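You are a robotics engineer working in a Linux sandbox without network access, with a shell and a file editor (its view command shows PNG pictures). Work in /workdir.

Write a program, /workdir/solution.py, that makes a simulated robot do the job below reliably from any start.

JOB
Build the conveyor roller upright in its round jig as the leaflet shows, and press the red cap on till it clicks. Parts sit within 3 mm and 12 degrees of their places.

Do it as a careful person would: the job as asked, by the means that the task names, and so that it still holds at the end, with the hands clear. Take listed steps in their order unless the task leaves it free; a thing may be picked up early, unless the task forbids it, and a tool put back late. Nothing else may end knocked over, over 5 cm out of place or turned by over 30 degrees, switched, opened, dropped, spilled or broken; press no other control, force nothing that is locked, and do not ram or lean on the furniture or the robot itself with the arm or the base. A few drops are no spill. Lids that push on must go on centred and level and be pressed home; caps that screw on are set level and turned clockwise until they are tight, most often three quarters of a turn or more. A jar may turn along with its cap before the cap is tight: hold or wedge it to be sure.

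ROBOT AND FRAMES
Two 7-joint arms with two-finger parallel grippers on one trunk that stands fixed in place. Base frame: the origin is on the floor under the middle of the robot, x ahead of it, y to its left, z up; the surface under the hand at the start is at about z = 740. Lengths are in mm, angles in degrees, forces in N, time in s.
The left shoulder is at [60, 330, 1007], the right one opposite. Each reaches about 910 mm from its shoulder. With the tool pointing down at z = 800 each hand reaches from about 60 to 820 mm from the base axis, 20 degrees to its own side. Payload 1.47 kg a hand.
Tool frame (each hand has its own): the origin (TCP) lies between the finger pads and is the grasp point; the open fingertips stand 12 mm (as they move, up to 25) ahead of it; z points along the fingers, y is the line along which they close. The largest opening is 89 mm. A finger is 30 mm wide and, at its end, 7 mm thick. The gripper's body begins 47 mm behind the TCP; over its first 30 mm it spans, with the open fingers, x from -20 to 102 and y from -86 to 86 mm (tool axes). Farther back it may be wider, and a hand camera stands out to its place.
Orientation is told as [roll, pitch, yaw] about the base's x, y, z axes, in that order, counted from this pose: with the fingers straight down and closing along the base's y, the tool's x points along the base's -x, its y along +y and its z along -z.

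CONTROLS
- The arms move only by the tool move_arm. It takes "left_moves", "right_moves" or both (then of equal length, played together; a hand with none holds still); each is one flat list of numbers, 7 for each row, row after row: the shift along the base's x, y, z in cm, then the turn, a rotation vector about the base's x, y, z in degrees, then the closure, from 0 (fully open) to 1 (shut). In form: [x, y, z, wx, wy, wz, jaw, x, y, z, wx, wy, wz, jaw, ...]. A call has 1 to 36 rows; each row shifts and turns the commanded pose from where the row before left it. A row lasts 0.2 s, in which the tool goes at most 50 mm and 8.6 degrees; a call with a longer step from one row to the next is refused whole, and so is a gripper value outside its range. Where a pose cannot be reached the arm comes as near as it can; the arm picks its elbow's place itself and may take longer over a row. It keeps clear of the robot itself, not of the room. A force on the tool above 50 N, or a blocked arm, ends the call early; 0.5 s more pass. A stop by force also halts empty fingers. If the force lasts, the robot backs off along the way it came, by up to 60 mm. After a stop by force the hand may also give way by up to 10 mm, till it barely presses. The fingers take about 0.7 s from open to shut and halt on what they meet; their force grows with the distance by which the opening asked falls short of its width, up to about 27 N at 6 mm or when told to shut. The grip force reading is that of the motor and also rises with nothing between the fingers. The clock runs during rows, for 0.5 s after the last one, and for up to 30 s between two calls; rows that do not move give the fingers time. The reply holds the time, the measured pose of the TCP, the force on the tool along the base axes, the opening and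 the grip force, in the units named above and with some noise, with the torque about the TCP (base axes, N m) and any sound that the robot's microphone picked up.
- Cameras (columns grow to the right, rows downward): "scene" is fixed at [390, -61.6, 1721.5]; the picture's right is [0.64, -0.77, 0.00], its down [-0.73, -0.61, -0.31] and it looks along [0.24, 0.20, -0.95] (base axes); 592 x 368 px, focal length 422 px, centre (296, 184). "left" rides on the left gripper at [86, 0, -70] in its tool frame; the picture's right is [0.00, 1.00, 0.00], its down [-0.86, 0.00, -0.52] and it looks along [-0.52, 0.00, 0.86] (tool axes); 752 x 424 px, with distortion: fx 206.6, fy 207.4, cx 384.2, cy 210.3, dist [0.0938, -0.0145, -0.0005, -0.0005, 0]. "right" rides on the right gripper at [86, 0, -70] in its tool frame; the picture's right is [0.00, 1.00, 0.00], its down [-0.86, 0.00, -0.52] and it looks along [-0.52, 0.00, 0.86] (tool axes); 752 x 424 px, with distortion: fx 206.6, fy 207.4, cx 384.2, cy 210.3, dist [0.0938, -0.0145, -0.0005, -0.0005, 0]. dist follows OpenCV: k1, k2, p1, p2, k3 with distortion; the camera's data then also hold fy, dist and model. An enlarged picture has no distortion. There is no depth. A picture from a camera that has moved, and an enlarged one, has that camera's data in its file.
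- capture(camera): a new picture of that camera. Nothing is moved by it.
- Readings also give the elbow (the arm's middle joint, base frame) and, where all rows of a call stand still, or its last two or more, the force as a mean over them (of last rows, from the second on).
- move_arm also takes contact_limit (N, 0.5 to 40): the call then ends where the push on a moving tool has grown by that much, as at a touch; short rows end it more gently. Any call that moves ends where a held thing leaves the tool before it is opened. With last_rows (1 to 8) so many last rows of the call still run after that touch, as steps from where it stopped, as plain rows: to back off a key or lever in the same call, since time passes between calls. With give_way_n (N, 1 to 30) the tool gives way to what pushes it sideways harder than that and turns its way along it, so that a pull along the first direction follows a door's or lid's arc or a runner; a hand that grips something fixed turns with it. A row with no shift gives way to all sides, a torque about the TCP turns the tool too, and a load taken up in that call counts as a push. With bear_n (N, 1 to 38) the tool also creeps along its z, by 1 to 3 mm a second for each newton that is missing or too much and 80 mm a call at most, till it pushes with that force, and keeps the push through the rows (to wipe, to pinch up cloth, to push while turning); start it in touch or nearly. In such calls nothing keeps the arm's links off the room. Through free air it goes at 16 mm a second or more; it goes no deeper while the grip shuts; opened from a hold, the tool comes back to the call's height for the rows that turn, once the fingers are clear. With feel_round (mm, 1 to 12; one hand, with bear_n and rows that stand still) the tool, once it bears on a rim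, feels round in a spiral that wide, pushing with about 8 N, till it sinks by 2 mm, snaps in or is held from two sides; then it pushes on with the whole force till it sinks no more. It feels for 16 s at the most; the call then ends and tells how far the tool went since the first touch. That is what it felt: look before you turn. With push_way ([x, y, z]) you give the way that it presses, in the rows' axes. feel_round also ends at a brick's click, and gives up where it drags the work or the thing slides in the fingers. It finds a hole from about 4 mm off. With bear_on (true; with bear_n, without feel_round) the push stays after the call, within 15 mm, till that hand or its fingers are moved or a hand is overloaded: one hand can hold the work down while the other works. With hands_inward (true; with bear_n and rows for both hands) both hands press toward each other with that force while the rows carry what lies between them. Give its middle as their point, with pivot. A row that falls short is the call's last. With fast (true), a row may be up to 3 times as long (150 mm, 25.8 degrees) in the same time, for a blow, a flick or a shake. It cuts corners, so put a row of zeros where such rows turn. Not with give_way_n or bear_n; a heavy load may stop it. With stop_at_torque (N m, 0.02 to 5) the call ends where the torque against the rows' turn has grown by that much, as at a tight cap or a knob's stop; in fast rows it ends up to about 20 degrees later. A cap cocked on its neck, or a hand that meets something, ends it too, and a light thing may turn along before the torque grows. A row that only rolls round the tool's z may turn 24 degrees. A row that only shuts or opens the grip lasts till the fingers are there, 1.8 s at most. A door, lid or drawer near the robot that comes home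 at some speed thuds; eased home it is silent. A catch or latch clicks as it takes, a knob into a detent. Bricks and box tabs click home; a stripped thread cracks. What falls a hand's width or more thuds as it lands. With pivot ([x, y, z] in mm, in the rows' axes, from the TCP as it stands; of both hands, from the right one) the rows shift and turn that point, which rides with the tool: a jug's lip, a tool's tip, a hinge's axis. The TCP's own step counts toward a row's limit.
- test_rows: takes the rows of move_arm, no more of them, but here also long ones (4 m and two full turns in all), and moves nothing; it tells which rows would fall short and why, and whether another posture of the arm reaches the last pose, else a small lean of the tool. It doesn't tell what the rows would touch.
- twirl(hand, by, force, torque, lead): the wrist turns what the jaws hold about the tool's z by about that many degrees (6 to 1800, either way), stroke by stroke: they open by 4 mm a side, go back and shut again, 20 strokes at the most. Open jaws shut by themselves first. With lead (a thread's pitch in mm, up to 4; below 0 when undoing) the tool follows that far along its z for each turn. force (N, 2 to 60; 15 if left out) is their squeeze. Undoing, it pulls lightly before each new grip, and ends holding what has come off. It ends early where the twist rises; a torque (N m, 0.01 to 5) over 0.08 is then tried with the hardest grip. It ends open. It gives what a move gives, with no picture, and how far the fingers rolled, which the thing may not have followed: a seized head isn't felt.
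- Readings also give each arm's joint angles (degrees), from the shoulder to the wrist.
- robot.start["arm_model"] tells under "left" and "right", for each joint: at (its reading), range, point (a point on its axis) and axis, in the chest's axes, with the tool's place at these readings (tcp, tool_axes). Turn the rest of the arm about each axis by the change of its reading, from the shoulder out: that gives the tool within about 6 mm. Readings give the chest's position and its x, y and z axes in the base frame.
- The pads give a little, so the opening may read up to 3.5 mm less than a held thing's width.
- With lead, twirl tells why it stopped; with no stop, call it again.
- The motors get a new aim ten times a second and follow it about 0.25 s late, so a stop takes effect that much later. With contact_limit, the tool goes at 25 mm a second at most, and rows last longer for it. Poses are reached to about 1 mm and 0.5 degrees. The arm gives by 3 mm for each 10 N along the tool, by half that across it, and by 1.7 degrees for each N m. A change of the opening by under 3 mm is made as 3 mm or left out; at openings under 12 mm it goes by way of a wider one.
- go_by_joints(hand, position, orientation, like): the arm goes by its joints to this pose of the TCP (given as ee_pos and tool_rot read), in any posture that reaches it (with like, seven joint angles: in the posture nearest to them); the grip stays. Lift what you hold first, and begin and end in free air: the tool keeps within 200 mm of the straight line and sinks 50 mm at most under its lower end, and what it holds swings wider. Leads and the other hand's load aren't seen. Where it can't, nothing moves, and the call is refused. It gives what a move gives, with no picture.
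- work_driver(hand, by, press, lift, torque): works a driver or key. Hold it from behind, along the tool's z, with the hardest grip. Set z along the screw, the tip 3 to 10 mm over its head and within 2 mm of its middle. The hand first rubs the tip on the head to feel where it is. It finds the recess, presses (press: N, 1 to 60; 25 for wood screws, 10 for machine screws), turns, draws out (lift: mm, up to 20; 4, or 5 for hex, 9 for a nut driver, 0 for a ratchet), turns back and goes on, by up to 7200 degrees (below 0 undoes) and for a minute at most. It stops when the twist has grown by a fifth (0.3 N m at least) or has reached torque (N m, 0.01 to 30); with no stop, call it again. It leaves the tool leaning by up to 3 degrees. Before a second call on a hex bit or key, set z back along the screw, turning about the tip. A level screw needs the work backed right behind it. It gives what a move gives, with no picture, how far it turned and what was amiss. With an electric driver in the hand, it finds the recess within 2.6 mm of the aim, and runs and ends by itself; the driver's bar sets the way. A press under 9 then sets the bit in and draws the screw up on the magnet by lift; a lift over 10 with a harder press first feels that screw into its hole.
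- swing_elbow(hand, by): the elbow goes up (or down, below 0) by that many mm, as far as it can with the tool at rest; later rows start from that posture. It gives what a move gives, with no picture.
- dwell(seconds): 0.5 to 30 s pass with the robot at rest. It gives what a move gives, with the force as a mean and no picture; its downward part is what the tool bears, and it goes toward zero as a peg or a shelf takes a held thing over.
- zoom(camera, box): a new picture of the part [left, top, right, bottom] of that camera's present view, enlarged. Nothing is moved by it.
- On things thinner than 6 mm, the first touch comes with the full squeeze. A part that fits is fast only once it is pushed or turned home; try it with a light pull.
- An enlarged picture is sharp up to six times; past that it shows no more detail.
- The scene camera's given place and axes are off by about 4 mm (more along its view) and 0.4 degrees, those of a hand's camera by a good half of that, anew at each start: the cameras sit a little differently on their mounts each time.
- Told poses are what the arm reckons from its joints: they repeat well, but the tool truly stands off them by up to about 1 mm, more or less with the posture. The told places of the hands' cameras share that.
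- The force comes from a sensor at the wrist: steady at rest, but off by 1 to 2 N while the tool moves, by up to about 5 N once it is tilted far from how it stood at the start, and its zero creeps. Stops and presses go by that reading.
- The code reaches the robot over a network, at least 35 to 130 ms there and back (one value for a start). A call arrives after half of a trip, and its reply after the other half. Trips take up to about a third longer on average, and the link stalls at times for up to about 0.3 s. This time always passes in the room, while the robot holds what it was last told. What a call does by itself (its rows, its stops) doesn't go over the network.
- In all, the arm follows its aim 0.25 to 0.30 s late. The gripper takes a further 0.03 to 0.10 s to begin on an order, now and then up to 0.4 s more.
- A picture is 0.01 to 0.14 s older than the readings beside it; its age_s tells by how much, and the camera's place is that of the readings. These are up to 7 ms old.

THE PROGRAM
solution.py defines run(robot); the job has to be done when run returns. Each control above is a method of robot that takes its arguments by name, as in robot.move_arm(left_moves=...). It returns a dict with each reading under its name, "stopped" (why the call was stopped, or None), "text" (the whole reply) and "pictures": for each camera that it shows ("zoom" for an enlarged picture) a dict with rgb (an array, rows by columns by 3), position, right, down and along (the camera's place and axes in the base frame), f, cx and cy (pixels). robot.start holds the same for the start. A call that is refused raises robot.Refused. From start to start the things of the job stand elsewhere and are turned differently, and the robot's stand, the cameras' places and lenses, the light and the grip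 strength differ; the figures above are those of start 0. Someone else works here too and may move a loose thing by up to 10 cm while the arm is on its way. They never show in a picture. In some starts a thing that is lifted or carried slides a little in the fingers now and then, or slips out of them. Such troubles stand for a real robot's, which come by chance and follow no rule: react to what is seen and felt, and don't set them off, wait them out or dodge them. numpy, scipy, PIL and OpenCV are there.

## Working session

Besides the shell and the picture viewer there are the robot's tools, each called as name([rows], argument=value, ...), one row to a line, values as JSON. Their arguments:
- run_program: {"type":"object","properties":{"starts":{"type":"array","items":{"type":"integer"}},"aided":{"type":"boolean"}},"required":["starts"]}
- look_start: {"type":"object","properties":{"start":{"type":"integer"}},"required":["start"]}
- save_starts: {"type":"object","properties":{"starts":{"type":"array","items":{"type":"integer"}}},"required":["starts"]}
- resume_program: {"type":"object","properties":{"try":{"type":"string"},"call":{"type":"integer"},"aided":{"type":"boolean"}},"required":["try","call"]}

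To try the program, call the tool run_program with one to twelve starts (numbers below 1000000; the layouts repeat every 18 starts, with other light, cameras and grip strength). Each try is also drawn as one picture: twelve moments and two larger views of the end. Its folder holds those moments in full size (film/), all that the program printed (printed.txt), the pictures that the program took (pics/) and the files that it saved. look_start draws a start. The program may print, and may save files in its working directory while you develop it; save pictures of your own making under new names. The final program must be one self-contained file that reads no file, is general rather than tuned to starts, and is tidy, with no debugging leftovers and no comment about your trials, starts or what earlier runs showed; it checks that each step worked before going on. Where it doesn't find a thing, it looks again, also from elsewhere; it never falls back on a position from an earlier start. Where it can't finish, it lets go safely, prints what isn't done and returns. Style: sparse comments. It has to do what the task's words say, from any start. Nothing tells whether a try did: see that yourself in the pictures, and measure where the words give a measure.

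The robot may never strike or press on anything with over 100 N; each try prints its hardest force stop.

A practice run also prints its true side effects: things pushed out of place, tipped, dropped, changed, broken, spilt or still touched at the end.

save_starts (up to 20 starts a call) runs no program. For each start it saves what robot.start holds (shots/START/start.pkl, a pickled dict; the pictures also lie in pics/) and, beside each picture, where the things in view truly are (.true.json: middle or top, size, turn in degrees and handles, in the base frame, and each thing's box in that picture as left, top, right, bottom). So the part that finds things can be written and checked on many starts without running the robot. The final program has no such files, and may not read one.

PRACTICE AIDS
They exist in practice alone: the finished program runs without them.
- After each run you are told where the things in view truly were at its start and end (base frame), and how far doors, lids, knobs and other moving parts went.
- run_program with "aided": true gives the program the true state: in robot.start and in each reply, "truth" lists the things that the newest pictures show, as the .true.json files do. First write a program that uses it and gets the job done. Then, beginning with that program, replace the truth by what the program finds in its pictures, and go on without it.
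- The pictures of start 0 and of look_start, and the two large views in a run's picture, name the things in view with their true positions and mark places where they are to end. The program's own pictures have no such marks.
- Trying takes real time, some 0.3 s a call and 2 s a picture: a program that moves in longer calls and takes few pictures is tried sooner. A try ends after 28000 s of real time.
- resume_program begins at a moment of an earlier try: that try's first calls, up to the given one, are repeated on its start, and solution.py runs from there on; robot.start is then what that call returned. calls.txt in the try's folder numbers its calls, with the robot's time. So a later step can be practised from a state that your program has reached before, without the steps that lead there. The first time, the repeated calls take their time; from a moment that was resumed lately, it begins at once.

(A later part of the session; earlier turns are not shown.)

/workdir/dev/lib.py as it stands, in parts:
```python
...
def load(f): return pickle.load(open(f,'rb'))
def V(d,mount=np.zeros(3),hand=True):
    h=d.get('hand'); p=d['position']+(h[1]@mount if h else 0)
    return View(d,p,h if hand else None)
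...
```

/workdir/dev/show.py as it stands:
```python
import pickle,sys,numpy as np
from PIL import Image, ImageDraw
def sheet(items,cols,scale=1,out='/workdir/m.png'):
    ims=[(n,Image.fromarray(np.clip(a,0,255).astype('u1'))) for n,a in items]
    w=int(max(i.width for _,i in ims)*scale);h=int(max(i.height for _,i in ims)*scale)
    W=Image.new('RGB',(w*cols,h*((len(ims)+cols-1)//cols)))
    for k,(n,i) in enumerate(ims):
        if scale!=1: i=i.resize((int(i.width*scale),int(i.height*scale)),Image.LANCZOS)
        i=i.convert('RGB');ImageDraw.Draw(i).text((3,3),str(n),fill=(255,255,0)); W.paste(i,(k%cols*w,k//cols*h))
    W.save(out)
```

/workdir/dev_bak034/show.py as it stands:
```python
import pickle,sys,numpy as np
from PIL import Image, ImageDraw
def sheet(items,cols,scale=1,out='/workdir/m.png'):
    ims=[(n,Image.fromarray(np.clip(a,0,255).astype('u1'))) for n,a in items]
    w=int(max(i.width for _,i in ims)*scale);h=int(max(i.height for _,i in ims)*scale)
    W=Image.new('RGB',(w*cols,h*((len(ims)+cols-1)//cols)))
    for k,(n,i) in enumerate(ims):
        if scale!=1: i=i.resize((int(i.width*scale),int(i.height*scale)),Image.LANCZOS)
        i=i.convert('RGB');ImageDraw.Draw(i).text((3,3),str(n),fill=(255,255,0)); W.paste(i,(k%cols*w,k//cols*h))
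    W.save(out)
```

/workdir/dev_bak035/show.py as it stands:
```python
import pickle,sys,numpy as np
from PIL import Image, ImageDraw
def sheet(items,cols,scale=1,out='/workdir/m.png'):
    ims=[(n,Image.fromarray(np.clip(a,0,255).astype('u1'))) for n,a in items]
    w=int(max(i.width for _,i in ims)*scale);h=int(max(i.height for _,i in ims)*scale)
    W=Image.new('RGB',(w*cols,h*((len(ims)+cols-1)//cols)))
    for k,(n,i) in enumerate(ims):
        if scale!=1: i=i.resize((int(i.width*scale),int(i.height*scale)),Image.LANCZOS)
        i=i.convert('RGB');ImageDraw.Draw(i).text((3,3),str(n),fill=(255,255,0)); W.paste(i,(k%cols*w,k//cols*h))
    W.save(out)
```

```bash
cd /workdir && ls runs | tail -20; grep -v $'^\t' runs/038_start110/log.txt | grep -n "red cap" | head -40; echo; grep -v $'^\t' runs/038_start110/log.txt | awk '/add red cap/{f=1} f' | cut -c1-170 | head -70
```

```text
035_start93
035_start94
035_start95
035_start96
036_start108
036_start111
036_start112
036_start113
036_start114
036_start115
036_start127
036_start128
037_start129
037_start131
038_start110
038_start112
038_start114
038_start126
038_start128
038_start130
328: 944.9 1136  add red cap False
329: 944.9 1136   approach red cap Pose([711.4, -38.3, 752.4] tilt 0.6@-114 spin 0.0 m 0.66)
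335: 951.8 1144   pick red cap Pose([712.6, -38.1, 752.4] tilt 0.0@137 spin 0.0 m 0.93) Reach(left [705.0, -38.0, 775.0] az 360 lean 47 cost 11)
348: 985.7 1174  add red cap True
353: 993.8 1181   approach red cap Pose([552.9, -26.7, 752.4] tilt 5.2@61 spin 59.9 m 0.45)
360:1010.5 1197   pick red cap Pose([553.3, -26.6, 753.5] tilt 90.0@-3 spin 27.2 m 0.49) Reach(left [554.0, -20.0, 775.0] az 267 lean -20 cost 148)
361:1013.7 1199    refine !! Setback('the red cap is no longer under the hand') 
367:1025.5 1208  add red cap True
372:1033.2 1214   approach red cap Pose([554.6, -28.0, 752.5] tilt 2.3@-20 spin 0.0 m 0.53)
379:1047.9 1232   pick red cap Pose([553.1, -26.7, 753.5] tilt 90.0@-4 spin 26.4 m 0.48) Reach(left [554.0, -20.0, 775.0] az 266 lean -20 cost 148)
380:1051.1 1235    refine !! Setback('the red cap is no longer under the hand') 
386:1062.6 1246  add red cap True
391:1070.9 1254   approach red cap Pose([554.7, -27.5, 752.5] tilt 0.9@-22 spin 0.0 m 0.48)
398:1088.2 1272   pick red cap Pose([553.3, -26.5, 753.5] tilt 90.0@-3 spin 26.8 m 0.50) Reach(left [554.0, -20.0, 775.0] az 267 lean -20 cost 147)
399:1091.4 1274    refine !! Setback('the red cap is no longer under the hand') 
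405:1104.0 1284  add red cap True
410:1112.2 1291   approach red cap Pose([553.9, -27.0, 752.7] tilt 1.0@46 spin 60.0 m 0.52)
417:1128.4 1309   pick red cap Pose([553.1, -26.5, 753.5] tilt 90.0@-3 spin 27.0 m 0.48) Reach(left [553.0, -20.0, 775.0] az 267 lean -20 cost 147)
418:1131.6 1311    refine !! Setback('the red cap is no longer under the hand') 
424:1142.9 1320  add red cap True
429:1151.3 1327   approach red cap Pose([555.3, -28.4, 752.4] tilt 2.2@-43 spin 0.0 m 0.50)
436:1169.2 1347   pick red cap Pose([553.2, -26.5, 753.5] tilt 90.0@-3 spin 26.6 m 0.49) Reach(left [554.0, -20.0, 775.0] az 267 lean -20 cost 147)
437:1172.4 1350    refine !! Setback('the red cap is no longer under the hand') 
443:1184.2 1361  add red cap True
448:1192.3 1369   approach red cap Pose([554.4, -28.4, 752.5] tilt 2.0@-9 spin 0.0 m 0.52)
455:1208.6 1388   pick red cap Pose([553.1, -26.7, 753.5] tilt 90.0@-4 spin 25.8 m 0.50) Reach(left [554.0, -20.0, 775.0] az 266 lean -20 cost 148)
456:1211.7 1391    refine !! Setback('the red cap is no longer under the hand') 
462:1224.0 1401  add red cap True
467:1233.2 1410   approach red cap Pose([554.4, -27.9, 752.5] tilt 0.8@-16 spin 0.0 m 0.54)
474:1251.3 1433   pick red cap Pose([553.3, -26.6, 753.5] tilt 90.0@-4 spin 26.3 m 0.49) Reach(left [554.0, -20.0, 775.0] az 266 lean -20 cost 148)
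486:1284.0 1466  add red cap True
491:1292.1 1472   approach red cap Pose([571.5, -83.5, 752.8] tilt 1.8@-133 spin 60.0 m 0.54)
498:1310.3 1487   pick red cap Pose([572.3, -83.0, 753.7] tilt 90.0@91 spin 1.3 m 0.59) Reach(right [572.0, -73.0, 773.0] az 91 lean -4 cost 96)

 944.9 1136  add red cap False
 944.9 1136   approach red cap Pose([711.4, -38.3, 752.4] tilt 0.6@-114 spin 0.0 m 0.66)
 944.9 1137    plan -> Reach(left [704.0, -38.0, 775.0] az 360 lean 47 cost 14) 
 944.9 1137    come_over left [703.8, -38.3, 774.6] R [40.6, 52.9, -13.0, 83.3, -73.0, 16.2, 103.2]
 951.8 1143    locate -> Pose([712.6, -38.1, 752.4] tilt 0.0@137 spin 0.0 m 0.93) 
 951.8 1144    plan -> Reach(left [705.0, -38.0, 775.0] az 360 lean 47 cost 11) 
 951.8 1144   approach -> [Pose([712.6, -38.1, 752.4] tilt 0.0@137 spin 0.0 m 0.93), Reach(left [705.0, -38.0, 775.0] az 360 lean 47 cost 11)] 
 951.8 1144   pick red cap Pose([712.6, -38.1, 752.4] tilt 0.0@137 spin 0.0 m 0.93) Reach(left [705.0, -38.0, 775.0] az 360 lean 47 cost 11)
 956.9 1147    refine -> Pose([712.9, -37.3, 752.4] tilt 0.0@128 spin 0.0 m 0.95) 
 971.8 1162   pick -> Pose([712.9, -37.3, 752.4] tilt 0.0@128 spin 0.0 m 0.95) 
 971.8 1163    look_in_hand -> view106 held [-10.8, -0.1, 20.6] lean 47.0 roll 0.0 m 0.82 w 16.1
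 971.8 1163   way_on -> Reach(left [672.0, 65.0, 949.0] az 10 lean 47 cost 8) 
 971.8 1163   thread Reach(left [672.0, 65.0, 949.0] az 10 lean 47 cost 8)
 974.1 1166       #579 left [704.9, -36.5, 968.5] F [-0.4, -0.5, -0.4] w 0.0 stopped in row 6 (left hand): the held thing left the tool; the comman heard: thud
 974.1 1166   thread !! Setback('the left hand was stopped: stopped in row 6 (left hand): the held thing left the tool; the commanded pose is now the measured one') 
 974.1 1166  free_hands
 977.4 1168  survey
 977.4 1168   come_over left [443.6, 239.7, 1116.9] R
 981.0 1170   come_over right [443.6, -260.3, 1116.9] R
 985.7 1174   take_stock ->  board [474.4, -359.6] [776.2, 339.1] 745.5
 985.7 1174  add red cap True
 985.7 1174    come_over right [522.0, -34.6, 1010.4] R
 989.6 1177    measure_jig ->  Pose([679.5, 66.1, 766.0] tilt 0.0@0 spin 0.0 m 0.52) v109
 989.6 1177    come_over right [494.2, 41.4, 1010.4] R
 993.8 1180    measure_jig ->  Pose([679.5, 66.1, 766.0] tilt 0.0@0 spin 0.0 m 0.52) v110
 993.8 1181   approach red cap Pose([552.9, -26.7, 752.4] tilt 5.2@61 spin 59.9 m 0.45)
 993.8 1183    plan -> Reach(right [555.0, -20.0, 776.0] az 70 lean 25 cost 82) 
 993.8 1183    come_over right [555.3, -20.0, 775.7] R [23.5, 30.0, 7.6, 116.5, 41.1, 18.7, -78.1]
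1001.4 1192    locate -> Pose([553.3, -26.6, 753.5] tilt 90.0@-3 spin 27.2 m 0.49) 
1001.4 1192    plan -> Reach(left [554.0, -20.0, 775.0] az 267 lean -20 cost 148) 
1001.4 1192    come_over left [553.6, -20.1, 775.3] R [42.7, 49.2, -2.7, 75.8, -14.7, 68.2, -45.0]
1010.5 1197   approach -> [Pose([553.3, -26.6, 753.5] tilt 90.0@-3 spin 27.2 m 0.49), Reach(left [554.0, -20.0, 775.0] az 267 lean -20 cost 148)] 
1010.5 1197   pick red cap Pose([553.3, -26.6, 753.5] tilt 90.0@-3 spin 27.2 m 0.49) Reach(left [554.0, -20.0, 775.0] az 267 lean -20 cost 148)
1013.7 1199    refine !! Setback('the red cap is no longer under the hand') 
1013.7 1199  free_hands
1016.9 1201  survey
1016.9 1201   come_over left [503.7, 199.8, 1026.9] R
1020.4 1203   come_over right [503.7, -220.2, 1026.9] R
1025.5 1208   take_stock ->  board [474.9, -359.9] [776.3, 339.5] 745.5
1025.5 1208  add red cap True
1025.5 1208    come_over right [522.0, -34.6, 1010.4] R
1029.1 1210    measure_jig ->  Pose([679.5, 66.1, 766.0] tilt 0.0@0 spin 0.0 m 0.52) v116
1029.1 1211    come_over right [579.3, -91.7, 1010.4] R
1033.2 1214    measure_jig ->  Pose([679.5, 66.1, 766.0] tilt 0.0@0 spin 0.0 m 0.52) v117
1033.2 1214   approach red cap Pose([554.6, -28.0, 752.5] tilt 2.3@-20 spin 0.0 m 0.53)
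1033.2 1216    plan -> Reach(right [557.0, -21.0, 776.0] az 70 lean 25 cost 93) 
1033.2 1216    come_over right [557.0, -21.2, 775.7] R [23.3, 30.2, 7.6, 116.3, 41.0, 18.8, -78.2]
1038.7 1227    locate -> Pose([553.1, -26.7, 753.5] tilt 90.0@-4 spin 26.4 m 0.48) 
1038.7 1227    plan -> Reach(left [554.0, -20.0, 775.0] az 266 lean -20 cost 148) 
1038.7 1227    come_over left [553.5, -20.2, 775.3] R [42.8, 49.0, -2.7, 76.2, -14.9, 67.9, -45.6]
1047.9 1232   approach -> [Pose([553.1, -26.7, 753.5] tilt 90.0@-4 spin 26.4 m 0.48), Reach(left [554.0, -20.0, 775.0] az 266 lean -20 cost 148)] 
1047.9 1232   pick red cap Pose([553.1, -26.7, 753.5] tilt 90.0@-4 spin 26.4 m 0.48) Reach(left [554.0, -20.0, 775.0] az 266 lean -20 cost 148)
1051.1 1235    refine !! Setback('the red cap is no longer under the hand') 
1051.1 1235  free_hands
1054.3 1237  survey
1054.3 1237   come_over left [464.1, 159.8, 1096.9] R
1057.8 1241   come_over right [464.1, -180.2, 1096.9] R
1062.6 1246   take_stock ->  board [474.0, -359.6] [775.7, 339.2] 745.5
1062.6 1246  add red cap True
1062.6 1246    come_over right [522.0, -34.6, 1010.4] R
1066.7 1250    measure_jig ->  Pose([679.5, 66.1, 766.0] tilt 0.0@0 spin 0.0 m 0.52) v123
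1066.7 1250    come_over right [494.2, 41.4, 1010.4] R
1070.9 1254    measure_jig ->  Pose([679.5, 66.1, 766.0] tilt 0.0@0 spin 0.0 m 0.52) v124
1070.9 1254   approach red cap Pose([554.7, -27.5, 752.5] tilt 0.9@-22 spin 0.0 m 0.48)
1070.9 1257    plan -> Reach(right [557.0, -21.0, 776.0] az 70 lean 25 cost 82) 
1070.9 1257    come_over right [557.2, -20.7, 775.7] R [23.3, 30.2, 7.6, 116.2, 40.9, 18.9, -78.1]
1078.5 1268    locate -> Pose([553.3, -26.5, 753.5] tilt 90.0@-3 spin 26.8 m 0.50) 
1078.5 1268    plan -> Reach(left [554.0, -20.0, 775.0] az 267 lean -20 cost 147) 
1078.5 1268    come_over left [553.6, -20.0, 775.3] R [42.7, 49.1, -2.7, 76.0, -14.8, 68.0, -45.3]
1088.2 1272   approach -> [Pose([553.3, -26.5, 753.5] tilt 90.0@-3 spin 26.8 m 0.50), Reach(left [554.0, -20.0, 775.0] az 267 lean -20 cost 147)] 
```

```bash
cd /workdir && cat dev/p3_view.py | sed -n 1,140p; cat dev/lib.py; cat dev/ed.py
```

```text
# ---------------------------------------------------------------- pictures

class View:
    """An enlarged (so undistorted) picture, with the hand's pose and opening if a hand took it."""

    def __init__(self, picture, position=None, hand=None):
        self.rgb = np.asarray(picture["rgb"], np.float32)
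        self.position = np.array(picture["position"] if position is None else position, float)
        self.axes = np.array([picture["right"], picture["down"], picture["along"]], float)
        self.focal = picture["f"]
        self.middle = np.array([picture["cx"], picture["cy"]]) - 0.5
        self.size = np.array(self.rgb.shape[1::-1])
        self.hand = hand
        self.fields = {}

    def project(self, points):
        local = (points - self.position) @ self.axes.T
        return self.middle + self.focal * local[..., :2] / np.maximum(local[..., 2:], 1.0)

    def onto(self, pixels, z):
        """Where the lines of sight through pixels meet a level plane."""
        rays = (pixels - self.middle) / self.focal @ self.axes[:2] + self.axes[2]
        return self.position + rays * (z - self.position[2]) / rays[..., 2:]

    def scale(self, point):
        """Pixels a millimetre."""
        return self.focal / max((point - self.position) @ self.axes[2], 1.0)

    def sample(self, image, points):
        grid = self.project(points).astype(np.float32)
        return cv2.remap(image, grid, None, cv2.INTER_LINEAR)

    def edges(self, blur):
        """Edge normals as doubled angles, with faint and strong edges made about equal."""
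        if not self.fields:
            soft = cv2.GaussianBlur(np.sqrt(self.rgb + 8), (0, 0), 1.0)
            gx, gy = (cv2.Sobel(soft, cv2.CV_32F, *order, scale=1 / 8) for order in ((1, 0), (0, 1)))
            xx, yy, xy = (gx * gx).sum(2), (gy * gy).sum(2), (gx * gy).sum(2)
            level = cv2.dilate(xx + yy, np.ones((5, 5))) + 8 * np.median(xx + yy) + 0.004
            self.fields[0] = np.dstack([xx - yy, 2 * xy]) / level[..., None]
        blur = round(2 * blur) / 2
        if blur not in self.fields:
            self.fields[blur] = cv2.GaussianBlur(self.fields[0], (0, 0), blur) * float(np.hypot(1, blur))
        return self.fields[blur]

    def shows(self, points):
        """Which points are in the picture and not behind the fingers or the gripper's body."""
        pixels = self.project(points)
        seen = np.all((pixels > 3) & (pixels < self.size - 4), axis=-1)
        if self.hand:
            pos, rot, opening = self.hand
            eye, local = (self.position - pos) @ rot, (points - pos) @ rot
            for low, high in hand_boxes(opening):
                with np.errstate(divide="ignore", invalid="ignore"):
                    a, b = (low - eye) / (local - eye), (high - eye) / (local - eye)
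                enter, leave = np.minimum(a, b).max(-1), np.maximum(a, b).min(-1)
                seen &= ~((enter < leave) & (enter < 1) & (leave > 0))
        return seen


def hand_boxes(opening):
    """The fingers, their links and the gripper's body as boxes in the tool frame."""
    half, tip = opening / 2, tip_reach(opening)
    boxes = [([-25, -52, -150], [27, 52, -45])]
    for low, high in (([-16, half, tip - 41], [16, half + 8, tip + 0.5]),
                      ([-10, half, tip - 56], [10, half + 17, tip - 7]),
                      ([-15, half + 6, -75], [15, half * 0.75 + 53, tip - 44])):
        boxes += [(low, high), ([low[0], -high[1], low[2]], [high[0], -low[1], high[2]])]
    return np.array(boxes, float)


# ---------------------------------------------------------------- fitting shapes to pictures

@dataclass
class Pose:
    """A thing's middle and axes: z along its bore, x square to a flat if it is six-sided."""
    middle: np.ndarray
    rot: np.ndarray = field(default_factory=lambda: np.eye(3))
    match: float = 0.0

    @property
    def axis(self):
        return self.rot[:, 2]

    def at(self, height):
        return self.middle + height * self.axis

    def changed(self, change):
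        return Pose(self.middle + change[:3], turn(change[3:]) @ self.rot)

    def inside(self, pos, rot):
        return Pose((self.middle - pos) @ rot, rot.T @ self.rot, self.match)

    def carried(self, pos, rot):
        return Pose(pos + rot @ self.middle, rot @ self.rot, self.match)


def line(a, b, count):
    """Points of an edge, each with the edge's direction."""
    a, b = np.array(a, float), np.array(b, float)
    return np.stack([np.linspace(a, b, count), np.tile(unit(b - a), (count, 1))], 1)


@lru_cache
def ring(radius, height, count=None):
    count = count or int(np.clip(6 * radius, 24, 60))
    angle = np.linspace(0, 2 * np.pi, count, endpoint=False)
    c, s, zero = np.cos(angle), np.sin(angle), np.zeros(count)
    return np.stack([np.c_[radius * c, radius * s, zero + height], np.c_[-s, c, zero]], 1)


@lru_cache
def hexagon(across, height):
    sides = [(heading(a) * across / 2 + height * UP, heading(a + 90) * across * 0.24) for a in range(0, 360, 60)]
    return np.concatenate([line(middle - half, middle + half, 8) for middle, half in sides])


@lru_cache
def toothed(count, root, tip, height):
    flanks = [line([root + 0.8, side * 2.2, height], [tip - 0.6, side * 1.35, height], 2) for side in (-1, 1)]
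    tooth = np.concatenate(flanks + [ring(tip, height, 1), ring(root, height, 1) @ turn(UP * 180 / count)])
    return np.concatenate([tooth @ turn(UP * 360 * k / count) for k in range(count)])


@dataclass(frozen=True)
class Shape:
    """A turned part. Heights count from its middle."""
    barrels: tuple          # radius, bottom, top
    rings: tuple            # radius, height
    hexagons: tuple = ()    # width across flats, height
    bore: float = 0.0
    teeth: tuple = ()       # count, root radius, tip radius, height of the faces
    prism: tuple = ()       # width across flats, bottom, top

    def outline(self, eye):
        """The edges that are seen from a place in the part's own frame."""
        edges = [ring(*r) for r in self.rings] + [hexagon(*h) for h in self.hexagons]
        away = length(eye[:2])
import glob,pickle,time
for _f in sorted(glob.glob('/workdir/dev/p[0-9]*.py')): exec(compile(open(_f).read(),_f,'exec'))
from show import sheet
np.set_printoptions(suppress=True,precision=2,linewidth=170)
def load(f): return pickle.load(open(f,'rb'))
def V(d,mount=np.zeros(3),hand=True):
    h=d.get('hand'); p=d['position']+(h[1]@mount if h else 0)
    return View(d,p,h if hand else None)
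def draw(v,items,crop=None,mag=2):
    im=cv2.resize(v.rgb,None,fx=mag,fy=mag,interpolation=cv2.INTER_CUBIC).clip(0,255).astype('u1')
    for shape,pose in items:
        e=shape.outline((v.position-pose.middle)@pose.rot)[:,0]@pose.rot.T+pose.middle
        for p in v.project(e[v.shows(e)]): cv2.circle(im,tuple(np.round(((p+.5)*mag-.5)*8).astype(int)),8,(255,0,255),-1,cv2.LINE_AA,3)
    if crop:
        c=(v.project(items[0][1].middle)+.5)*mag; r=crop*v.scale(items[0][1].middle)*mag
        im=cv2.resize(cv2.getRectSubPix(im,(int(2*r),int(2*r)),tuple(map(float,c))),(300,300),interpolation=cv2.INTER_AREA)
    return im
def sub(f,a,b):
    s=open(f).read(); assert s.count(a)==1,(f,a,s.count(a)); open(f,'w').write(s.replace(a,b))
def between(f,a,b,new):
    s=open(f).read(); assert s.count(a)==1,(f,a,s.count(a)); i=s.index(a); j=s.index(b,i+1) if b else len(s); open(f,'w').write(s[:i]+new+s[j:])
```

```bash
cd /workdir/dev && cat > t_cap.py <<'E'
from lib import *
vs=load('/workdir/runs/038_start110/views.pkl')
ims=[]
for n in range(111,115):
    d=vs[n]; v=V(d)
    t=[x for x in (d['truth'] or []) if 'cap' in x['name']]
    print(n,d['t'],[(x['name'],x['centre'],{k:x[k] for k in x if k not in('name','centre')}) for x in t][:1])
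    ims.append(v.rgb.astype('u1'))
cv2.imwrite('/tmp/a.png',cv2.cvtColor(np.vstack([np.hstack(ims[:2]),np.hstack(ims[2:])]),cv2.COLOR_RGB2BGR))
E
python3 t_cap.py
```

```text
111 1001.4 [('red retaining cap', [554.0, -27.0, 754.0], {'size': [16.0, 16.0, 14.0], 'yaw': -93.0, 'tilt': 90, 'foot_top_z': [744.0, 764.0]})]
112 1001.4 [('red retaining cap', [554.0, -27.0, 754.0], {'size': [16.0, 16.0, 14.0], 'yaw': -93.0, 'tilt': 90, 'foot_top_z': [744.0, 764.0]})]
113 1013.7 [('red retaining cap', [554.0, -27.0, 754.0], {'size': [16.0, 16.0, 14.0], 'yaw': -93.0, 'tilt': 90, 'foot_top_z': [744.0, 764.0]})]
114 1020.4 [('red retaining cap', [554.0, -27.0, 754.0], {'size': [16.0, 16.0, 14.0], 'yaw': -93.0, 'tilt': 90, 'foot_top_z': [744.0, 764.0]})]
```

View /tmp/a.png

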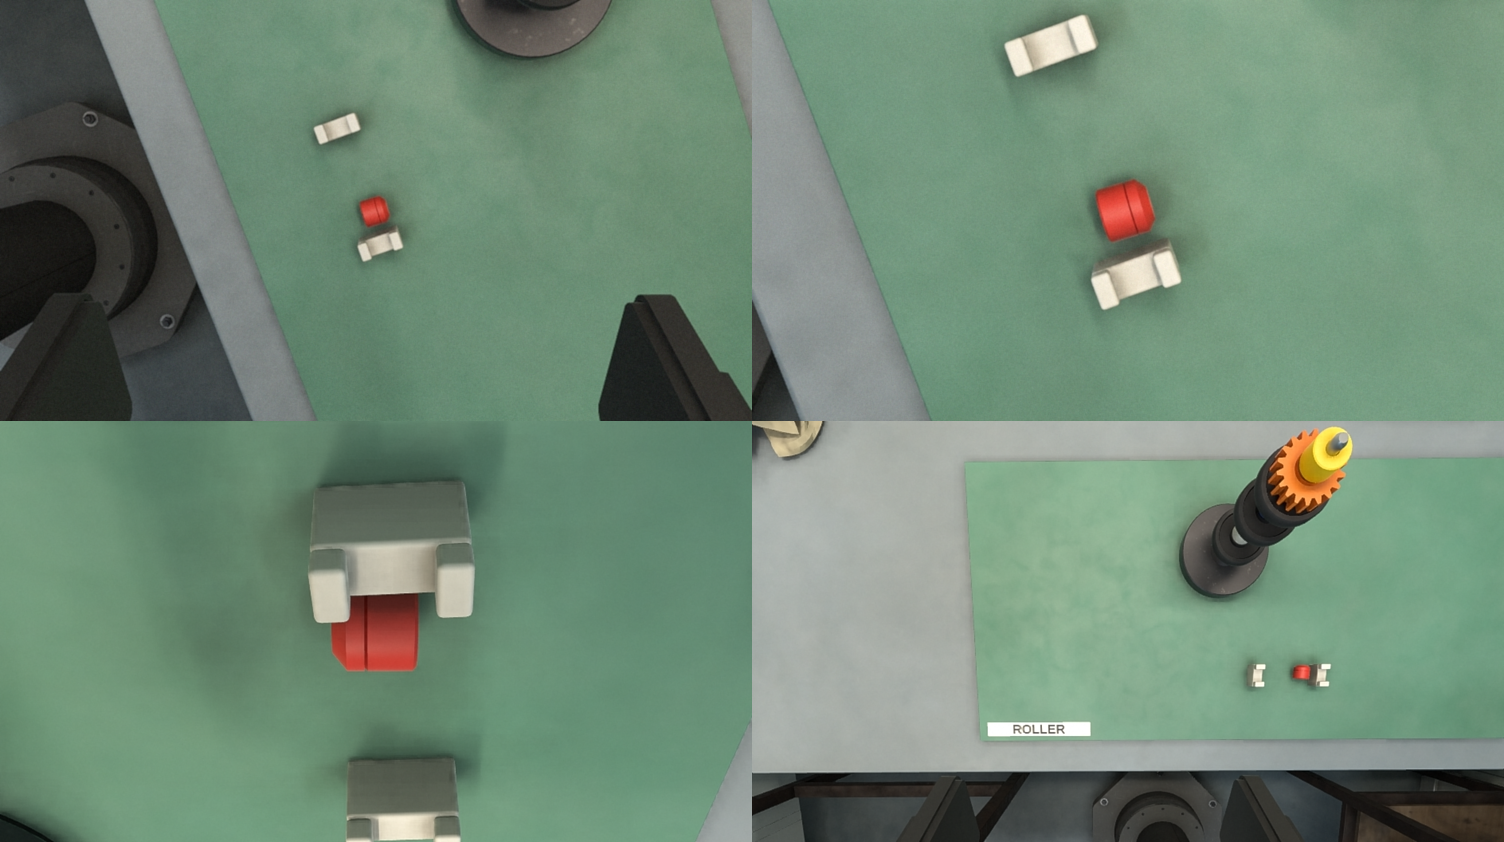

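```bash
cd /workdir && grep -v $'^\t' runs/038_start114/log.txt | grep -n -E "487\.|48[0-9]\.[0-9], -16" | head -8 | cut -c1-220; grep -v $'^\t' runs/038_start114/log.txt | awk '/out of reach|short/{f=1} f' | cut -c1-330 | head -16; cat dev/t_layouts.py
```

```text
104: 347.2  453    come_over left [487.6, -44.1, 774.5] R [62.2, 41.4, -0.8, 120.2, 69.4, -37.3, -23.6]
215: 655.9  832    plan -> Reach(left [487.0, -165.0, 776.0] az 340 lean 47 cost 13) 
216: 655.9  832    come_over left [487.1, -165.1, 775.7] R [61.2, 52.0, 7.0, 93.6, 83.6, -36.1, -51.4]
217: 655.9  833        refused go_by_joints it found no way there; nothing moved [ 487. -165. 1012.] [  49.   37.   25.   71.  118.  -53. -105.]
218: 662.7  837        refused go_by_joints it found no way there; nothing moved [ 487. -165. 1012.] [  49.   37.   25.   71.  118.  -53. -105.]
223: 669.4  843        refused go_by_joints it found no way there; nothing moved [ 487. -165. 1012.] [  49.   37.   25.   71.  118.  -53. -105.]
224: 671.6  844   approach -> [Pose([494.3, -167.7, 753.5] tilt 0.0@36 spin 0.0 m 0.87), Reach(left [487.0, -165.0, 776.0] az 340 lean 47 cost 13)] 
225: 671.6  844   pick yellow bush Pose([494.3, -167.7, 753.5] tilt 0.0@36 spin 0.0 m 0.87) Reach(left [487.0, -165.0, 776.0] az 340 lean 47 cost 13)
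 673.3  845       #393 left [487.0, -165.0, 1013.0] F [-0.4, -0.5, 0.0] w 88.9 None left hand out of reach, approached as far as the arm can: row 1 (row 1: the arm would meet the other arm; short by 27.0 mm and 0.0 degrees)
 673.3  846    refine -> Pose([494.3, -167.9, 753.5] tilt 0.0@-8 spin 0.0 m 0.88) 
 677.2  849       #397 left [487.0, -165.0, 1013.0] F [-0.4, -0.1, 0.0] w 34.1 None left hand out of reach, approached as far as the arm can: row 1 (row 1: the arm would meet the other arm; short by 4.0 mm and 0.0 degrees)
 682.9  853   pick !! Setback('the fingers missed the yellow bush') 
 682.9  853  free_hands
 687.0  856      #403 left [486.0, -164.1, 1121.0] F [-0.7, -0.1, 0.2] w 36.1 None left hand out of reach, approached as far as the arm can: row 3 (row 3: the arm is stretched; short by 23.0 mm and 0.0 degrees)
 687.0  856  survey
 687.0  856   come_over left [502.2, 198.9, 1027.8] R
 693.2  861   come_over right [502.2, -221.1, 1027.8] R
 699.9  869   take_stock ->  board [472.2, -359.4] [775.6, 337.7] 746.5
 699.9  869  add yellow bush True
 699.9  869    come_over right [505.6, -48.3, 1011.4] R
 703.9  873    measure_jig ->  Pose([665.6, 53.9, 767.0] tilt 0.0@0 spin 0.0 m 0.51) v73
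 703.9  873    come_over right [564.7, -103.6, 1011.4] R
 708.2  877    measure_jig ->  Pose([665.6, 53.9, 767.0] tilt 0.0@0 spin 0.0 m 0.51) v74
 708.2  878   approach yellow bush Pose([494.7, -167.6, 753.3] tilt 7.6@-44 spin 0.3 m 0.79)
from lib import *
import sys
class R: start=load('/workdir/shots/0/start.pkl')
rng=np.random.default_rng(int(sys.argv[1])); stats=[]
for n in range(int(sys.argv[2])):
    job=Job(R); b=job.bench; P=job.planner
    cx=rng.choice([625,675,725]); cy=-10 if cx<725 else 40
    b.low=np.array([cx-150.,cy-350]); b.high=np.array([cx+150.,cy+350])
    b.jig=Pose(np.array([cx+rng.uniform(-80,60),cy+(rng.uniform(-90,90) if rng.random()<.6 else rng.uniform(-290,290)),766.5]))
    k=rng.integers(1,9); part=ORDER[k]; b.built=list(ORDER[:k]); b.tip=Pose(b.boss+143*UP,turn(UP*rng.uniform(0,60)))
    while 1:
        p=np.array([cx+rng.uniform(-150,120),cy+rng.uniform(-320,320),746+part.height/2])
        if length((p-b.boss)[:2])>95: break
    pose=Pose(p,turn(UP*rng.uniform(0,60))); b.loose=[(part,pose)]
    t=time.time(); g=P.plan(job.arms,part,pose); dt=time.time()-t
    if g is None: print('NOGRIP',part.name,p); continue
    if not g.onward: stats.append((2,0,dt,0)); continue
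    arm=g.arm; K=arm.kinematics; j0=K.postures(*park_pose(arm))[0]; ov=P.over(arm,g.pos,g.rot)
    r=K.route(j0,ov,g.rot,g.joints); bul=K.bulge(j0,*r)
    j=K.follow(r[-1],(g.pos,g.rot),(g.pos+50*UP,g.rot))
    if j is None: print('descent fails',p,g.joints,r[-1]); continue
    arm.joints=j; arm.aim=arm.pos=g.pos+50*UP; arm.aim_rot=g.rot; held=g.holding(part,pose); b.loose=[]
    w=P.confirmed(P.ways_on(arm,part,held),carrying=True)
    ahead=unit(w.rot[:,2]*[1,1,0]); pos=w.entry-40*ahead; climb=(pos[2]-arm.aim[2])*UP
    ok=any(P.passable(part,held,wp+[(pos,w.rot)],w) for wp in ([],[(arm.aim+climb/2,g.rot)],[(arm.aim+climb,g.rot)]))
    stats.append((ok,bul,dt,g.joints[5]))
    if not ok: print('nopass',arm.side,part.name,p.round(),b.boss.round(),g.joints.round(),round(g.cost),P.leads_to(w,j),P.leads_to(g.onward,g.joints,(g.pos+50*UP,g.rot)))
s=np.array(stats,float); print('straight',(s[:,0]==1).sum(),'nopass',(s[:,0]==0).sum(),'relay',(s[:,0]==2).sum(),'bulge',np.percentile(s[:,1],[50,90,100]),'time',np.percentile(s[:,2],[50,90,100]),'j6>0',(s[:,3]>0).mean())
```

```bash
cd /workdir && grep -v $'^\t' runs/038_start126/log.txt | awk '/add shaft/{f=1} f' | cut -c1-200 | head -60; sed -n 140,260p dev/p3_view.py
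```

```text
  56.3  118  add shaft False
  56.3  118   approach shaft Pose([601.0, -8.9, 759.2] tilt 96.3@-89 spin 23.8 m 0.26)
  56.3  118    come_over left [601.0, -8.9, 959.2] R [32.1, 14.1, -0.0, 124.7, -0.0, -5.8, 0.0]
  93.1  146    locate -> Pose([598.7, -8.1, 758.9] tilt 90.0@-93 spin 56.2 m 0.24) 
  93.1  147    plan -> Reach(right [598.0, -29.0, 775.0] az 87 lean -20 cost 77) 
  93.1  147    come_over right [597.7, -29.4, 774.7] R [36.5, 51.6, -2.7, 71.7, -14.5, 69.7, -45.9]
 103.7  154   approach -> [Pose([598.7, -8.1, 758.9] tilt 90.0@-93 spin 56.2 m 0.24), Reach(right [598.0, -29.0, 775.0] az 87 lean -20 cost 77)] 
 103.7  154   pick shaft Pose([598.7, -8.1, 758.9] tilt 90.0@-93 spin 56.2 m 0.24) Reach(right [598.0, -29.0, 775.0] az 87 lean -20 cost 77)
 106.3  164    refine -> Pose([599.5, -9.7, 765.9] tilt 90.0@-90 spin 5.2 m 0.32) 
 124.1  188   pick !! Setback('the fingers missed the shaft') 
 124.1  188  free_hands
 128.2  192  survey
 128.2  192   come_over left [584.5, 101.2, 1066.2] R
 134.9  198   come_over right [584.5, -118.8, 1066.2] R
 141.4  217   take_stock ->  board [524.5, -359.7] [828.1, 342.0] 744.9
 141.4  217  add shaft True
 141.4  217    come_over right [676.6, 13.9, 904.8] R
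 158.3  229    measure_jig ->  Pose([709.0, 31.8, 765.4] tilt 0.0@0 spin 0.0 m 0.79) v11
 158.3  229    come_over right [687.3, 1.9, 904.8] R
 162.5  233    measure_jig ->  Pose([708.4, 32.7, 765.4] tilt 0.0@0 spin 0.0 m 0.78) v12
 162.5  234   approach shaft Pose([599.7, -7.5, 758.9] tilt 89.9@-90 spin 58.5 m 0.35)
 162.5  234    come_over left [599.7, -7.5, 958.9] R [32.1, 13.8, -0.0, 125.1, -0.0, -5.9, 0.0]
 169.8  245    locate -> Pose([601.5, 11.7, 758.8] tilt 90.0@-90 spin 1.7 m 0.27) 
 169.8  245    plan -> Reach(left [602.0, -5.0, 774.0] az 270 lean -12 cost 106) 
 169.8  245    come_over left [601.6, -5.5, 773.6] R [35.9, 51.5, -1.3, 71.8, -9.7, 64.0, -49.9]
 177.4  250   approach -> [Pose([601.5, 11.7, 758.8] tilt 90.0@-90 spin 1.7 m 0.27), Reach(left [602.0, -5.0, 774.0] az 270 lean -12 cost 106)] 
 177.4  250   pick shaft Pose([601.5, 11.7, 758.8] tilt 90.0@-90 spin 1.7 m 0.27) Reach(left [602.0, -5.0, 774.0] az 270 lean -12 cost 106)
 180.0  261    refine -> Pose([600.8, -9.7, 766.4] tilt 90.0@-90 spin 58.0 m 0.39) 
 198.7  281   pick !! Setback('the fingers missed the shaft') 
 198.7  281  free_hands
 202.8  285  survey
 202.8  285   come_over left [494.8, 241.1, 1116.2] R
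 206.6  289   come_over right [494.8, -258.9, 1116.2] R
 211.6  306   take_stock ->  board [524.3, -359.5] [828.0, 341.0] 744.9
 211.6  306  add shaft True
 211.6  306    come_over right [676.2, 14.6, 904.8] R
 226.8  316    measure_jig ->  Pose([708.8, 31.9, 765.4] tilt 0.0@0 spin 0.0 m 0.80) v17
 226.8  316    come_over right [671.9, 29.2, 904.8] R
 231.0  320    measure_jig ->  Pose([709.3, 31.5, 765.4] tilt 0.0@0 spin 0.0 m 0.78) v18
 231.0  320   approach shaft Pose([600.6, -4.9, 758.9] tilt 90.0@-90 spin 59.8 m 0.38)
 231.0  320    come_over left [600.6, -4.9, 958.9] R [31.8, 13.7, -0.0, 125.3, -0.0, -6.0, 0.0]
 238.3  331    locate -> Pose([601.3, -8.2, 758.9] tilt 90.0@-90 spin 0.2 m 0.34) 
 238.3  332    plan -> Reach(left [601.0, -9.0, 772.0] az 270 lean -4 cost 68) 
 238.3  332    come_over left [601.3, -9.1, 772.1] R [33.6, 47.7, -0.8, 79.2, -3.4, 55.3, -54.6]
 246.1  336   approach -> [Pose([601.3, -8.2, 758.9] tilt 90.0@-90 spin 0.2 m 0.34), Reach(left [601.0, -9.0, 772.0] az 270 lean -4 cost 68)] 
 246.1  336   pick shaft Pose([601.3, -8.2, 758.9] tilt 90.0@-90 spin 0.2 m 0.34) Reach(left [601.0, -9.0, 772.0] az 270 lean -4 cost 68)
 248.7  347    refine -> Pose([601.3, -9.4, 766.4] tilt 90.0@-90 spin 12.5 m 0.46) 
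 268.8  362   pick -> Pose([601.3, -9.4, 766.4] tilt 90.0@-90 spin 12.5 m 0.46) 
 268.8  368    look_in_hand -> view21 held [1.1, 0.0, 12.5] lean 86.2 roll 0.0 m 0.59 w 11.2
 268.8  368   way_on -> Reach(left [697.0, 32.0, 846.0] az 360 lean 86 cost 1) 
 268.8  368   stand_shaft Reach(left [697.0, 32.0, 846.0] az 360 lean 86 cost 1)
 275.5  375    measure_jig ->  Pose([711.6, 31.8, 765.4] tilt 0.0@0 spin 0.0 m 0.57) v22
 275.5  377    look_in_hand -> view23 held [1.0, 0.0, 12.4] lean 86.3 roll 0.0 m 0.53 w 11.2
 278.9  381    sight_hole -> [0.7, 1.0, 0.0] 
 289.5  399    look_in_hand -> view25 held [-0.8, 0.0, 11.8] lean 86.3 roll 0.0 m 0.51 w 11.2
 294.1  406    sight_hole -> [-0.5, 0.9, 0.0] 
 307.5  427    look_in_hand -> view27 held [-0.6, 0.0, 11.8] lean 86.3 roll 0.0 m 0.48 w 11.2
 311.5  434    come_over left [541.6, 109.6, 1009.8] R
 317.8  440    measure_jig ->  Pose([711.6, 31.8, 765.4] tilt 0.0@0 spin 0.0 m 0.57) v28
 317.8  440   inspect -> Pose([711.9, 31.8, 846.1] tilt 0.4@-1 spin 59.8 m 0.48) 
        away = length(eye[:2])
        uprights = [(radius, azimuth_of(eye) + side * np.degrees(np.arccos(radius / away)), bottom, top)
                    for radius, bottom, top in self.barrels if away > radius for side in (-1, 1)]
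        if self.prism:
            uprights += [(self.prism[0] / np.sqrt(3), angle, *self.prism[1:]) for angle in range(30, 360, 60)]
        for radius, angle, bottom, top in uprights:
            count = int(min((top - bottom) * away / length(eye) / 1.2, 40))
            if count > 1:
                edges.append(line(*(radius * heading(angle) + z * UP for z in (bottom + 1, top - 1)), count))
        if self.teeth:
            edges.append(toothed(*self.teeth) * np.array([1, 1, np.sign(eye[2])]))
        edges = np.concatenate(edges)
        return edges[~self.hides(edges[:, 0], eye)]

    def hides(self, points, eye):
        ray = eye - points
        ray[np.abs(ray) < 1e-6] = 1e-6
        nearest = -(points * ray)[:, :2].sum(1) / (ray * ray)[:, :2].sum(1)
        hidden = np.zeros(len(points), bool)
        cores = ((self.prism[0] / 2 + 0.4, *self.prism[1:]),) if self.prism else ()
        for radius, bottom, top in self.barrels + cores:
            enter, leave = np.clip(np.sort([(z - points[:, 2]) / ray[:, 2] for z in (bottom + 0.1, top - 0.1)], 0), 0, 1)
            off = [np.hypot(*(points + t[:, None] * ray)[:, :2].T) for t in (np.clip(nearest, enter, leave), enter, leave)]
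            hidden |= (enter < leave) & (off[0] < radius - 0.05) & (np.maximum(off[1], off[2]) > self.bore + 0.05)
        return hidden


def matches(views, shape, pose, changes, blur):
    """How well the shape's edges lie on edges in the pictures, for each small change (shift, turn) of its pose."""
    total, count = np.zeros(len(changes)), 0
    spins = Rotation.from_rotvec(changes[:, 3:], degrees=True).as_matrix().transpose(0, 2, 1)
    for view in views:
        edges = shape.outline((view.position - pose.middle) @ pose.rot) @ pose.rot.T
        edges = edges[view.shows(edges[:, 0] + pose.middle)]
        if len(edges):
            points = edges[:, 0] @ spins + (pose.middle + changes[:, :3])[:, None]
            way = view.project(edges[:, 0] + pose.middle + 0.1 * edges[:, 1]) - view.project(edges[:, 0] + pose.middle)
            angle = 2 * np.arctan2(way[:, 1], way[:, 0])
            found = view.sample(view.edges(blur * view.scale(pose.middle)), points)
            total -= found[..., 0] @ np.cos(angle) + found[..., 1] @ np.sin(angle)
            count += len(edges)
    return total / max(count, 30)


def rows_of(spread):
    spread = np.diag(spread) if np.ndim(spread) == 1 else np.array(spread)
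    return spread[np.any(spread != 0, axis=1)]


def fit(views, shape, guess, spread, blurs=(1.2, 0.6, 0.3, 0.1), trust=0.004):
    """The pose that suits the pictures best. The rows of `spread` are the changes to be reckoned with."""
    spread = rows_of(spread)
    random = np.random.default_rng(0)
    mean, scatter = np.zeros(len(spread)), np.eye(len(spread))
    pose = guess
    for blur in blurs:
        scatter = 1.5 * scatter + 0.003 * np.eye(len(spread))
        for _ in range(5):
            steps = random.multivariate_normal(0 * mean, scatter, 70 * len(spread))
            merit = matches(views, shape, pose, steps @ spread, blur) - trust * ((mean + steps) ** 2).sum(1)
            best = steps[np.argsort(-merit)[:8 * len(spread)]]
            mean, scatter = mean + best.mean(0), 0.7 * best.T @ best / len(best) + 0.15 * scatter
            pose = pose.changed(best.mean(0) @ spread)
    pose.match = match_of(views, shape, pose)
    return pose


def fit_closely(views, shape, guess, spread):
    """Like fit, for a good guess, from which edges near by must not draw the shape away."""
    spread = rows_of(spread)
    steps = np.random.default_rng(0).normal(size=(500 * len(spread), len(spread)))
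    merit = matches(views, shape, guess, steps @ spread, 0.25) - 0.004 * (steps ** 2).sum(1)
    start = guess.changed(steps[merit.argmax()] @ spread)
    return best_of(fit(views, shape, start, spread / 3, blurs=(0.2, 0.1)), fit(views, shape, guess, spread))


def best_of(*poses):
    return max(poses, key=lambda pose: pose.match)


def match_of(views, shape, pose, blur=0.15):
    return float(matches(views, shape, pose, np.zeros((1, 6)), blur)[0])


def fit_flats(views, shape, pose):
    """Finds how a six-sided thing is turned, and fits it anew."""
    pose = max((Pose(pose.middle, pose.rot @ turn(UP * angle)) for angle in range(-30, 30, 2)),
               key=lambda turned: match_of(views, shape, turned, 0.25))
    return fit(views, shape, pose, along(pose.rot, [0.3, 0.3, 0.5, 1.5, 1.5, 2]), blurs=(0.25, 0.1))


def along(rot, spread):
    """Shifts along, and turns about, the given axes."""
    return np.diag(spread) @ np.kron(np.eye(2), rot.T)


class Pads:
    """The free edges of the finger pads, in the tool frame."""

    def __init__(self, opening):
        tip, half = tip_reach(opening), opening / 2 + 0.5
        self.edges = np.concatenate([edge for y in (-half, half) for edge in (
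            line([-11, y, tip], [11, y, tip], 24), line([-15, y, tip - 4], [-15, y, tip - 32], 24))])

    def outline(self, eye):
        return self.edges


def best_fit(views, shape, guesses, spread, **options):
    return best_of(*(fit(views, shape, guess, spread, **options) for guess in guesses))
```

```bash
cd /workdir && grep -h -o -E "out of reach.*" runs/03[0-8]_*/log.txt | sed -E 's/[0-9.]+/N/g' | sort | uniq -c | sort -rn | head; grep -l "out of reach, app" runs/03[0-8]_*/log.txt; grep -c "refused" runs/03[0-8]_*/log.txt | grep -v ":0"; grep -h -E "out of reach, app|refused" runs/03[0-7]_*/log.txt | cut -c1-260 | head -30; grep -A12 -m1 -n "^393\|^ *393" runs/038_start114/calls.txt | cut -c1-400 | head -3
```

```text
     36 out of reach, approached as far as the arm can: row N (row N: the arm would meet the other arm; short by N mm and N degrees)
     22 out of reach, approached as far as the arm can: row N (row N: the arm is stretched; short by N mm and N degrees)
      1 out of reach, approached as far as the arm can: row N (row N: the arm would meet the robot's body; short by N mm and N degrees)
      1 out of reach, approached as far as the arm can: row N (row N: the arm can't take that pose from this posture; short by N mm and N degre
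runs/031_start22/log.txt
runs/034_start110/log.txt
runs/036_start114/log.txt
runs/037_start131/log.txt
runs/038_start114/log.txt
runs/030_start38/log.txt:1
runs/030_start39/log.txt:2
runs/031_start55/log.txt:5
runs/032_start73/log.txt:1
runs/033_start72/log.txt:12
runs/033_start75/log.txt:5
runs/033_start79/log.txt:6
runs/033_start91/log.txt:5
runs/034_start110/log.txt:4
runs/034_start90/log.txt:8
runs/034_start95/log.txt:1
runs/034_start97/log.txt:6
runs/036_start114/log.txt:12
runs/036_start115/log.txt:1
runs/036_start127/log.txt:5
runs/038_start114/log.txt:43
runs/038_start126/log.txt:1
 314.5  438        refused go_by_joints it found no way there; nothing moved [ 602.   98. 1013.] [ 28.   8.  -1. 141.  10. -38.  -5.]
 458.6  603        refused go_by_joints it found no way there; nothing moved [ 627.    4. 1012.] [ 31.  24.  -0. 127.   1. -49.  -1.]
 596.9  785        refused go_by_joints it found no way there; nothing moved [ 537.  -49. 1012.] [ 30.  -6.   0. 140.   0.  -0.  -0.]
 651.2  855        #373 right [603.9, -250.8, 989.9] F [-0.6, 1.4, -2.6] w 29.9 None right hand out of reach, approached as far as the arm can: row 1 (row 1: the arm can't take that pose from this posture; short by 2.0 mm and 3.0 degre
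 582.5  766        refused go_by_joints it found no way there; nothing moved [ 622.   76. 1014.] [35. 26.  1. 82.  2. 48. -6.]
 582.5  767        refused go_by_joints it found no way there; nothing moved [ 576. -110. 1107.] [ 37.  -8.  -1. 126.  93. -12. -78.]
 582.5  767        refused go_by_joints it found no way there; nothing moved [ 610.   23. 1138.] [ 36.   3.  -0. 111.  63.   8. -54.]
 582.5  767        refused go_by_joints it found no way there; nothing moved [ 607.   95. 1093.] [ 35.  15.   0.  97.  33.  28. -30.]
 582.5  768        refused go_by_joints it found no way there; nothing moved [ 622.   76. 1014.] [35. 26.  1. 82.  2. 48. -6.]
 249.3  281        refused go_by_joints it found no way there; nothing moved [ 471. -127. 1012.] [ 10. -27.  24. 154.  46.   5. -35.]
 347.3  472        refused go_by_joints it found no way there; nothing moved [ 676.   33. 1013.] [ 39.  25.  -5.  93. -49.  31.  71.]
 349.1  474        refused go_by_joints it found no way there; nothing moved [ 654.  127. 1138.] [ 42.  22.  -0.  94.  40.  -4. -18.]
 349.1  475        refused go_by_joints it found no way there; nothing moved [ 642.  130. 1070.] [41. 23. -3. 93. -4. 14. 26.]
 349.1  475        refused go_by_joints it found no way there; nothing moved [ 676.   33. 1013.] [ 39.  25.  -5.  93. -49.  31.  71.]
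 536.5  703        refused go_by_joints it found no way there; nothing moved [ 675.   33. 1013.] [ 39.  24.  -5.  93. -49.  31.  71.]
 538.2  705        refused go_by_joints it found no way there; nothing moved [ 713.   93. 1161.] [ 31.  28.   9.  87.  34. -11. -13.]
 538.2  706        refused go_by_joints it found no way there; nothing moved [ 669.  126. 1080.] [35. 26.  2. 90. -8. 10. 29.]
 538.2  706        refused go_by_joints it found no way there; nothing moved [ 675.   33. 1013.] [ 39.  24.  -5.  93. -49.  31.  71.]
 601.9  790        refused go_by_joints it found no way there; nothing moved [ 677.   33. 1013.] [ 39.  25.  -5.  92. -49.  31.  71.]
 603.6  792        refused go_by_joints it found no way there; nothing moved [ 6.760e+02 -1.000e+00  1.126e+03] [ 38.  13.  -6. 108.  35.  -5.  -8.]
 603.6  793        refused go_by_joints it found no way there; nothing moved [ 656.   66. 1063.] [ 38.  19.  -5. 100.  -7.  13.  31.]
 603.6  793        refused go_by_joints it found no way there; nothing moved [ 677.   33. 1013.] [ 39.  25.  -5.  92. -49.  31.  71.]
 557.0  712        refused go_by_joints it found no way there; nothing moved [ 663.   45. 1013.] [ 40.  24.  -5.  93. -49.  32.  72.]
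 557.0  712        refused go_by_joints it found no way there; nothing moved [ 686. -189. 1106.] [ 35.   9.  -9. 112.  80. -18. -54.]
 557.0  712        refused go_by_joints it found no way there; nothing moved [ 696.  -27. 1121.] [ 37.  14.  -8. 105.  37.  -1. -12.]
 557.0  713        refused go_by_joints it found no way there; nothing moved [ 660.   57. 1058.] [39. 19. -6. 99. -6. 15. 30.]
 557.0  713        refused go_by_joints it found no way there; nothing moved [ 663.   45. 1013.] [ 40.  24.  -5.  93. -49.  32.  72.]
 401.8  525        refused go_by_joints it found no way there; nothing moved [ 632.  -75. 1012.] [ 46.  24.  -5.  93. -51.  38.  79.]
 401.8  525        refused go_by_joints it found no way there; nothing moved [ 708.  109. 1109.] [ 36.  16.  -5. 101.  85. -16. -61.]
 401.8  525        refused go_by_joints it found no way there; nothing moved [ 686.  -46. 1119.] [ 39.  18.  -5.  98.  39.   2. -14.]
393:393 673.3 s move_arm
394-394 673.4 s zoom
395-395 674.8 s move_arm
```

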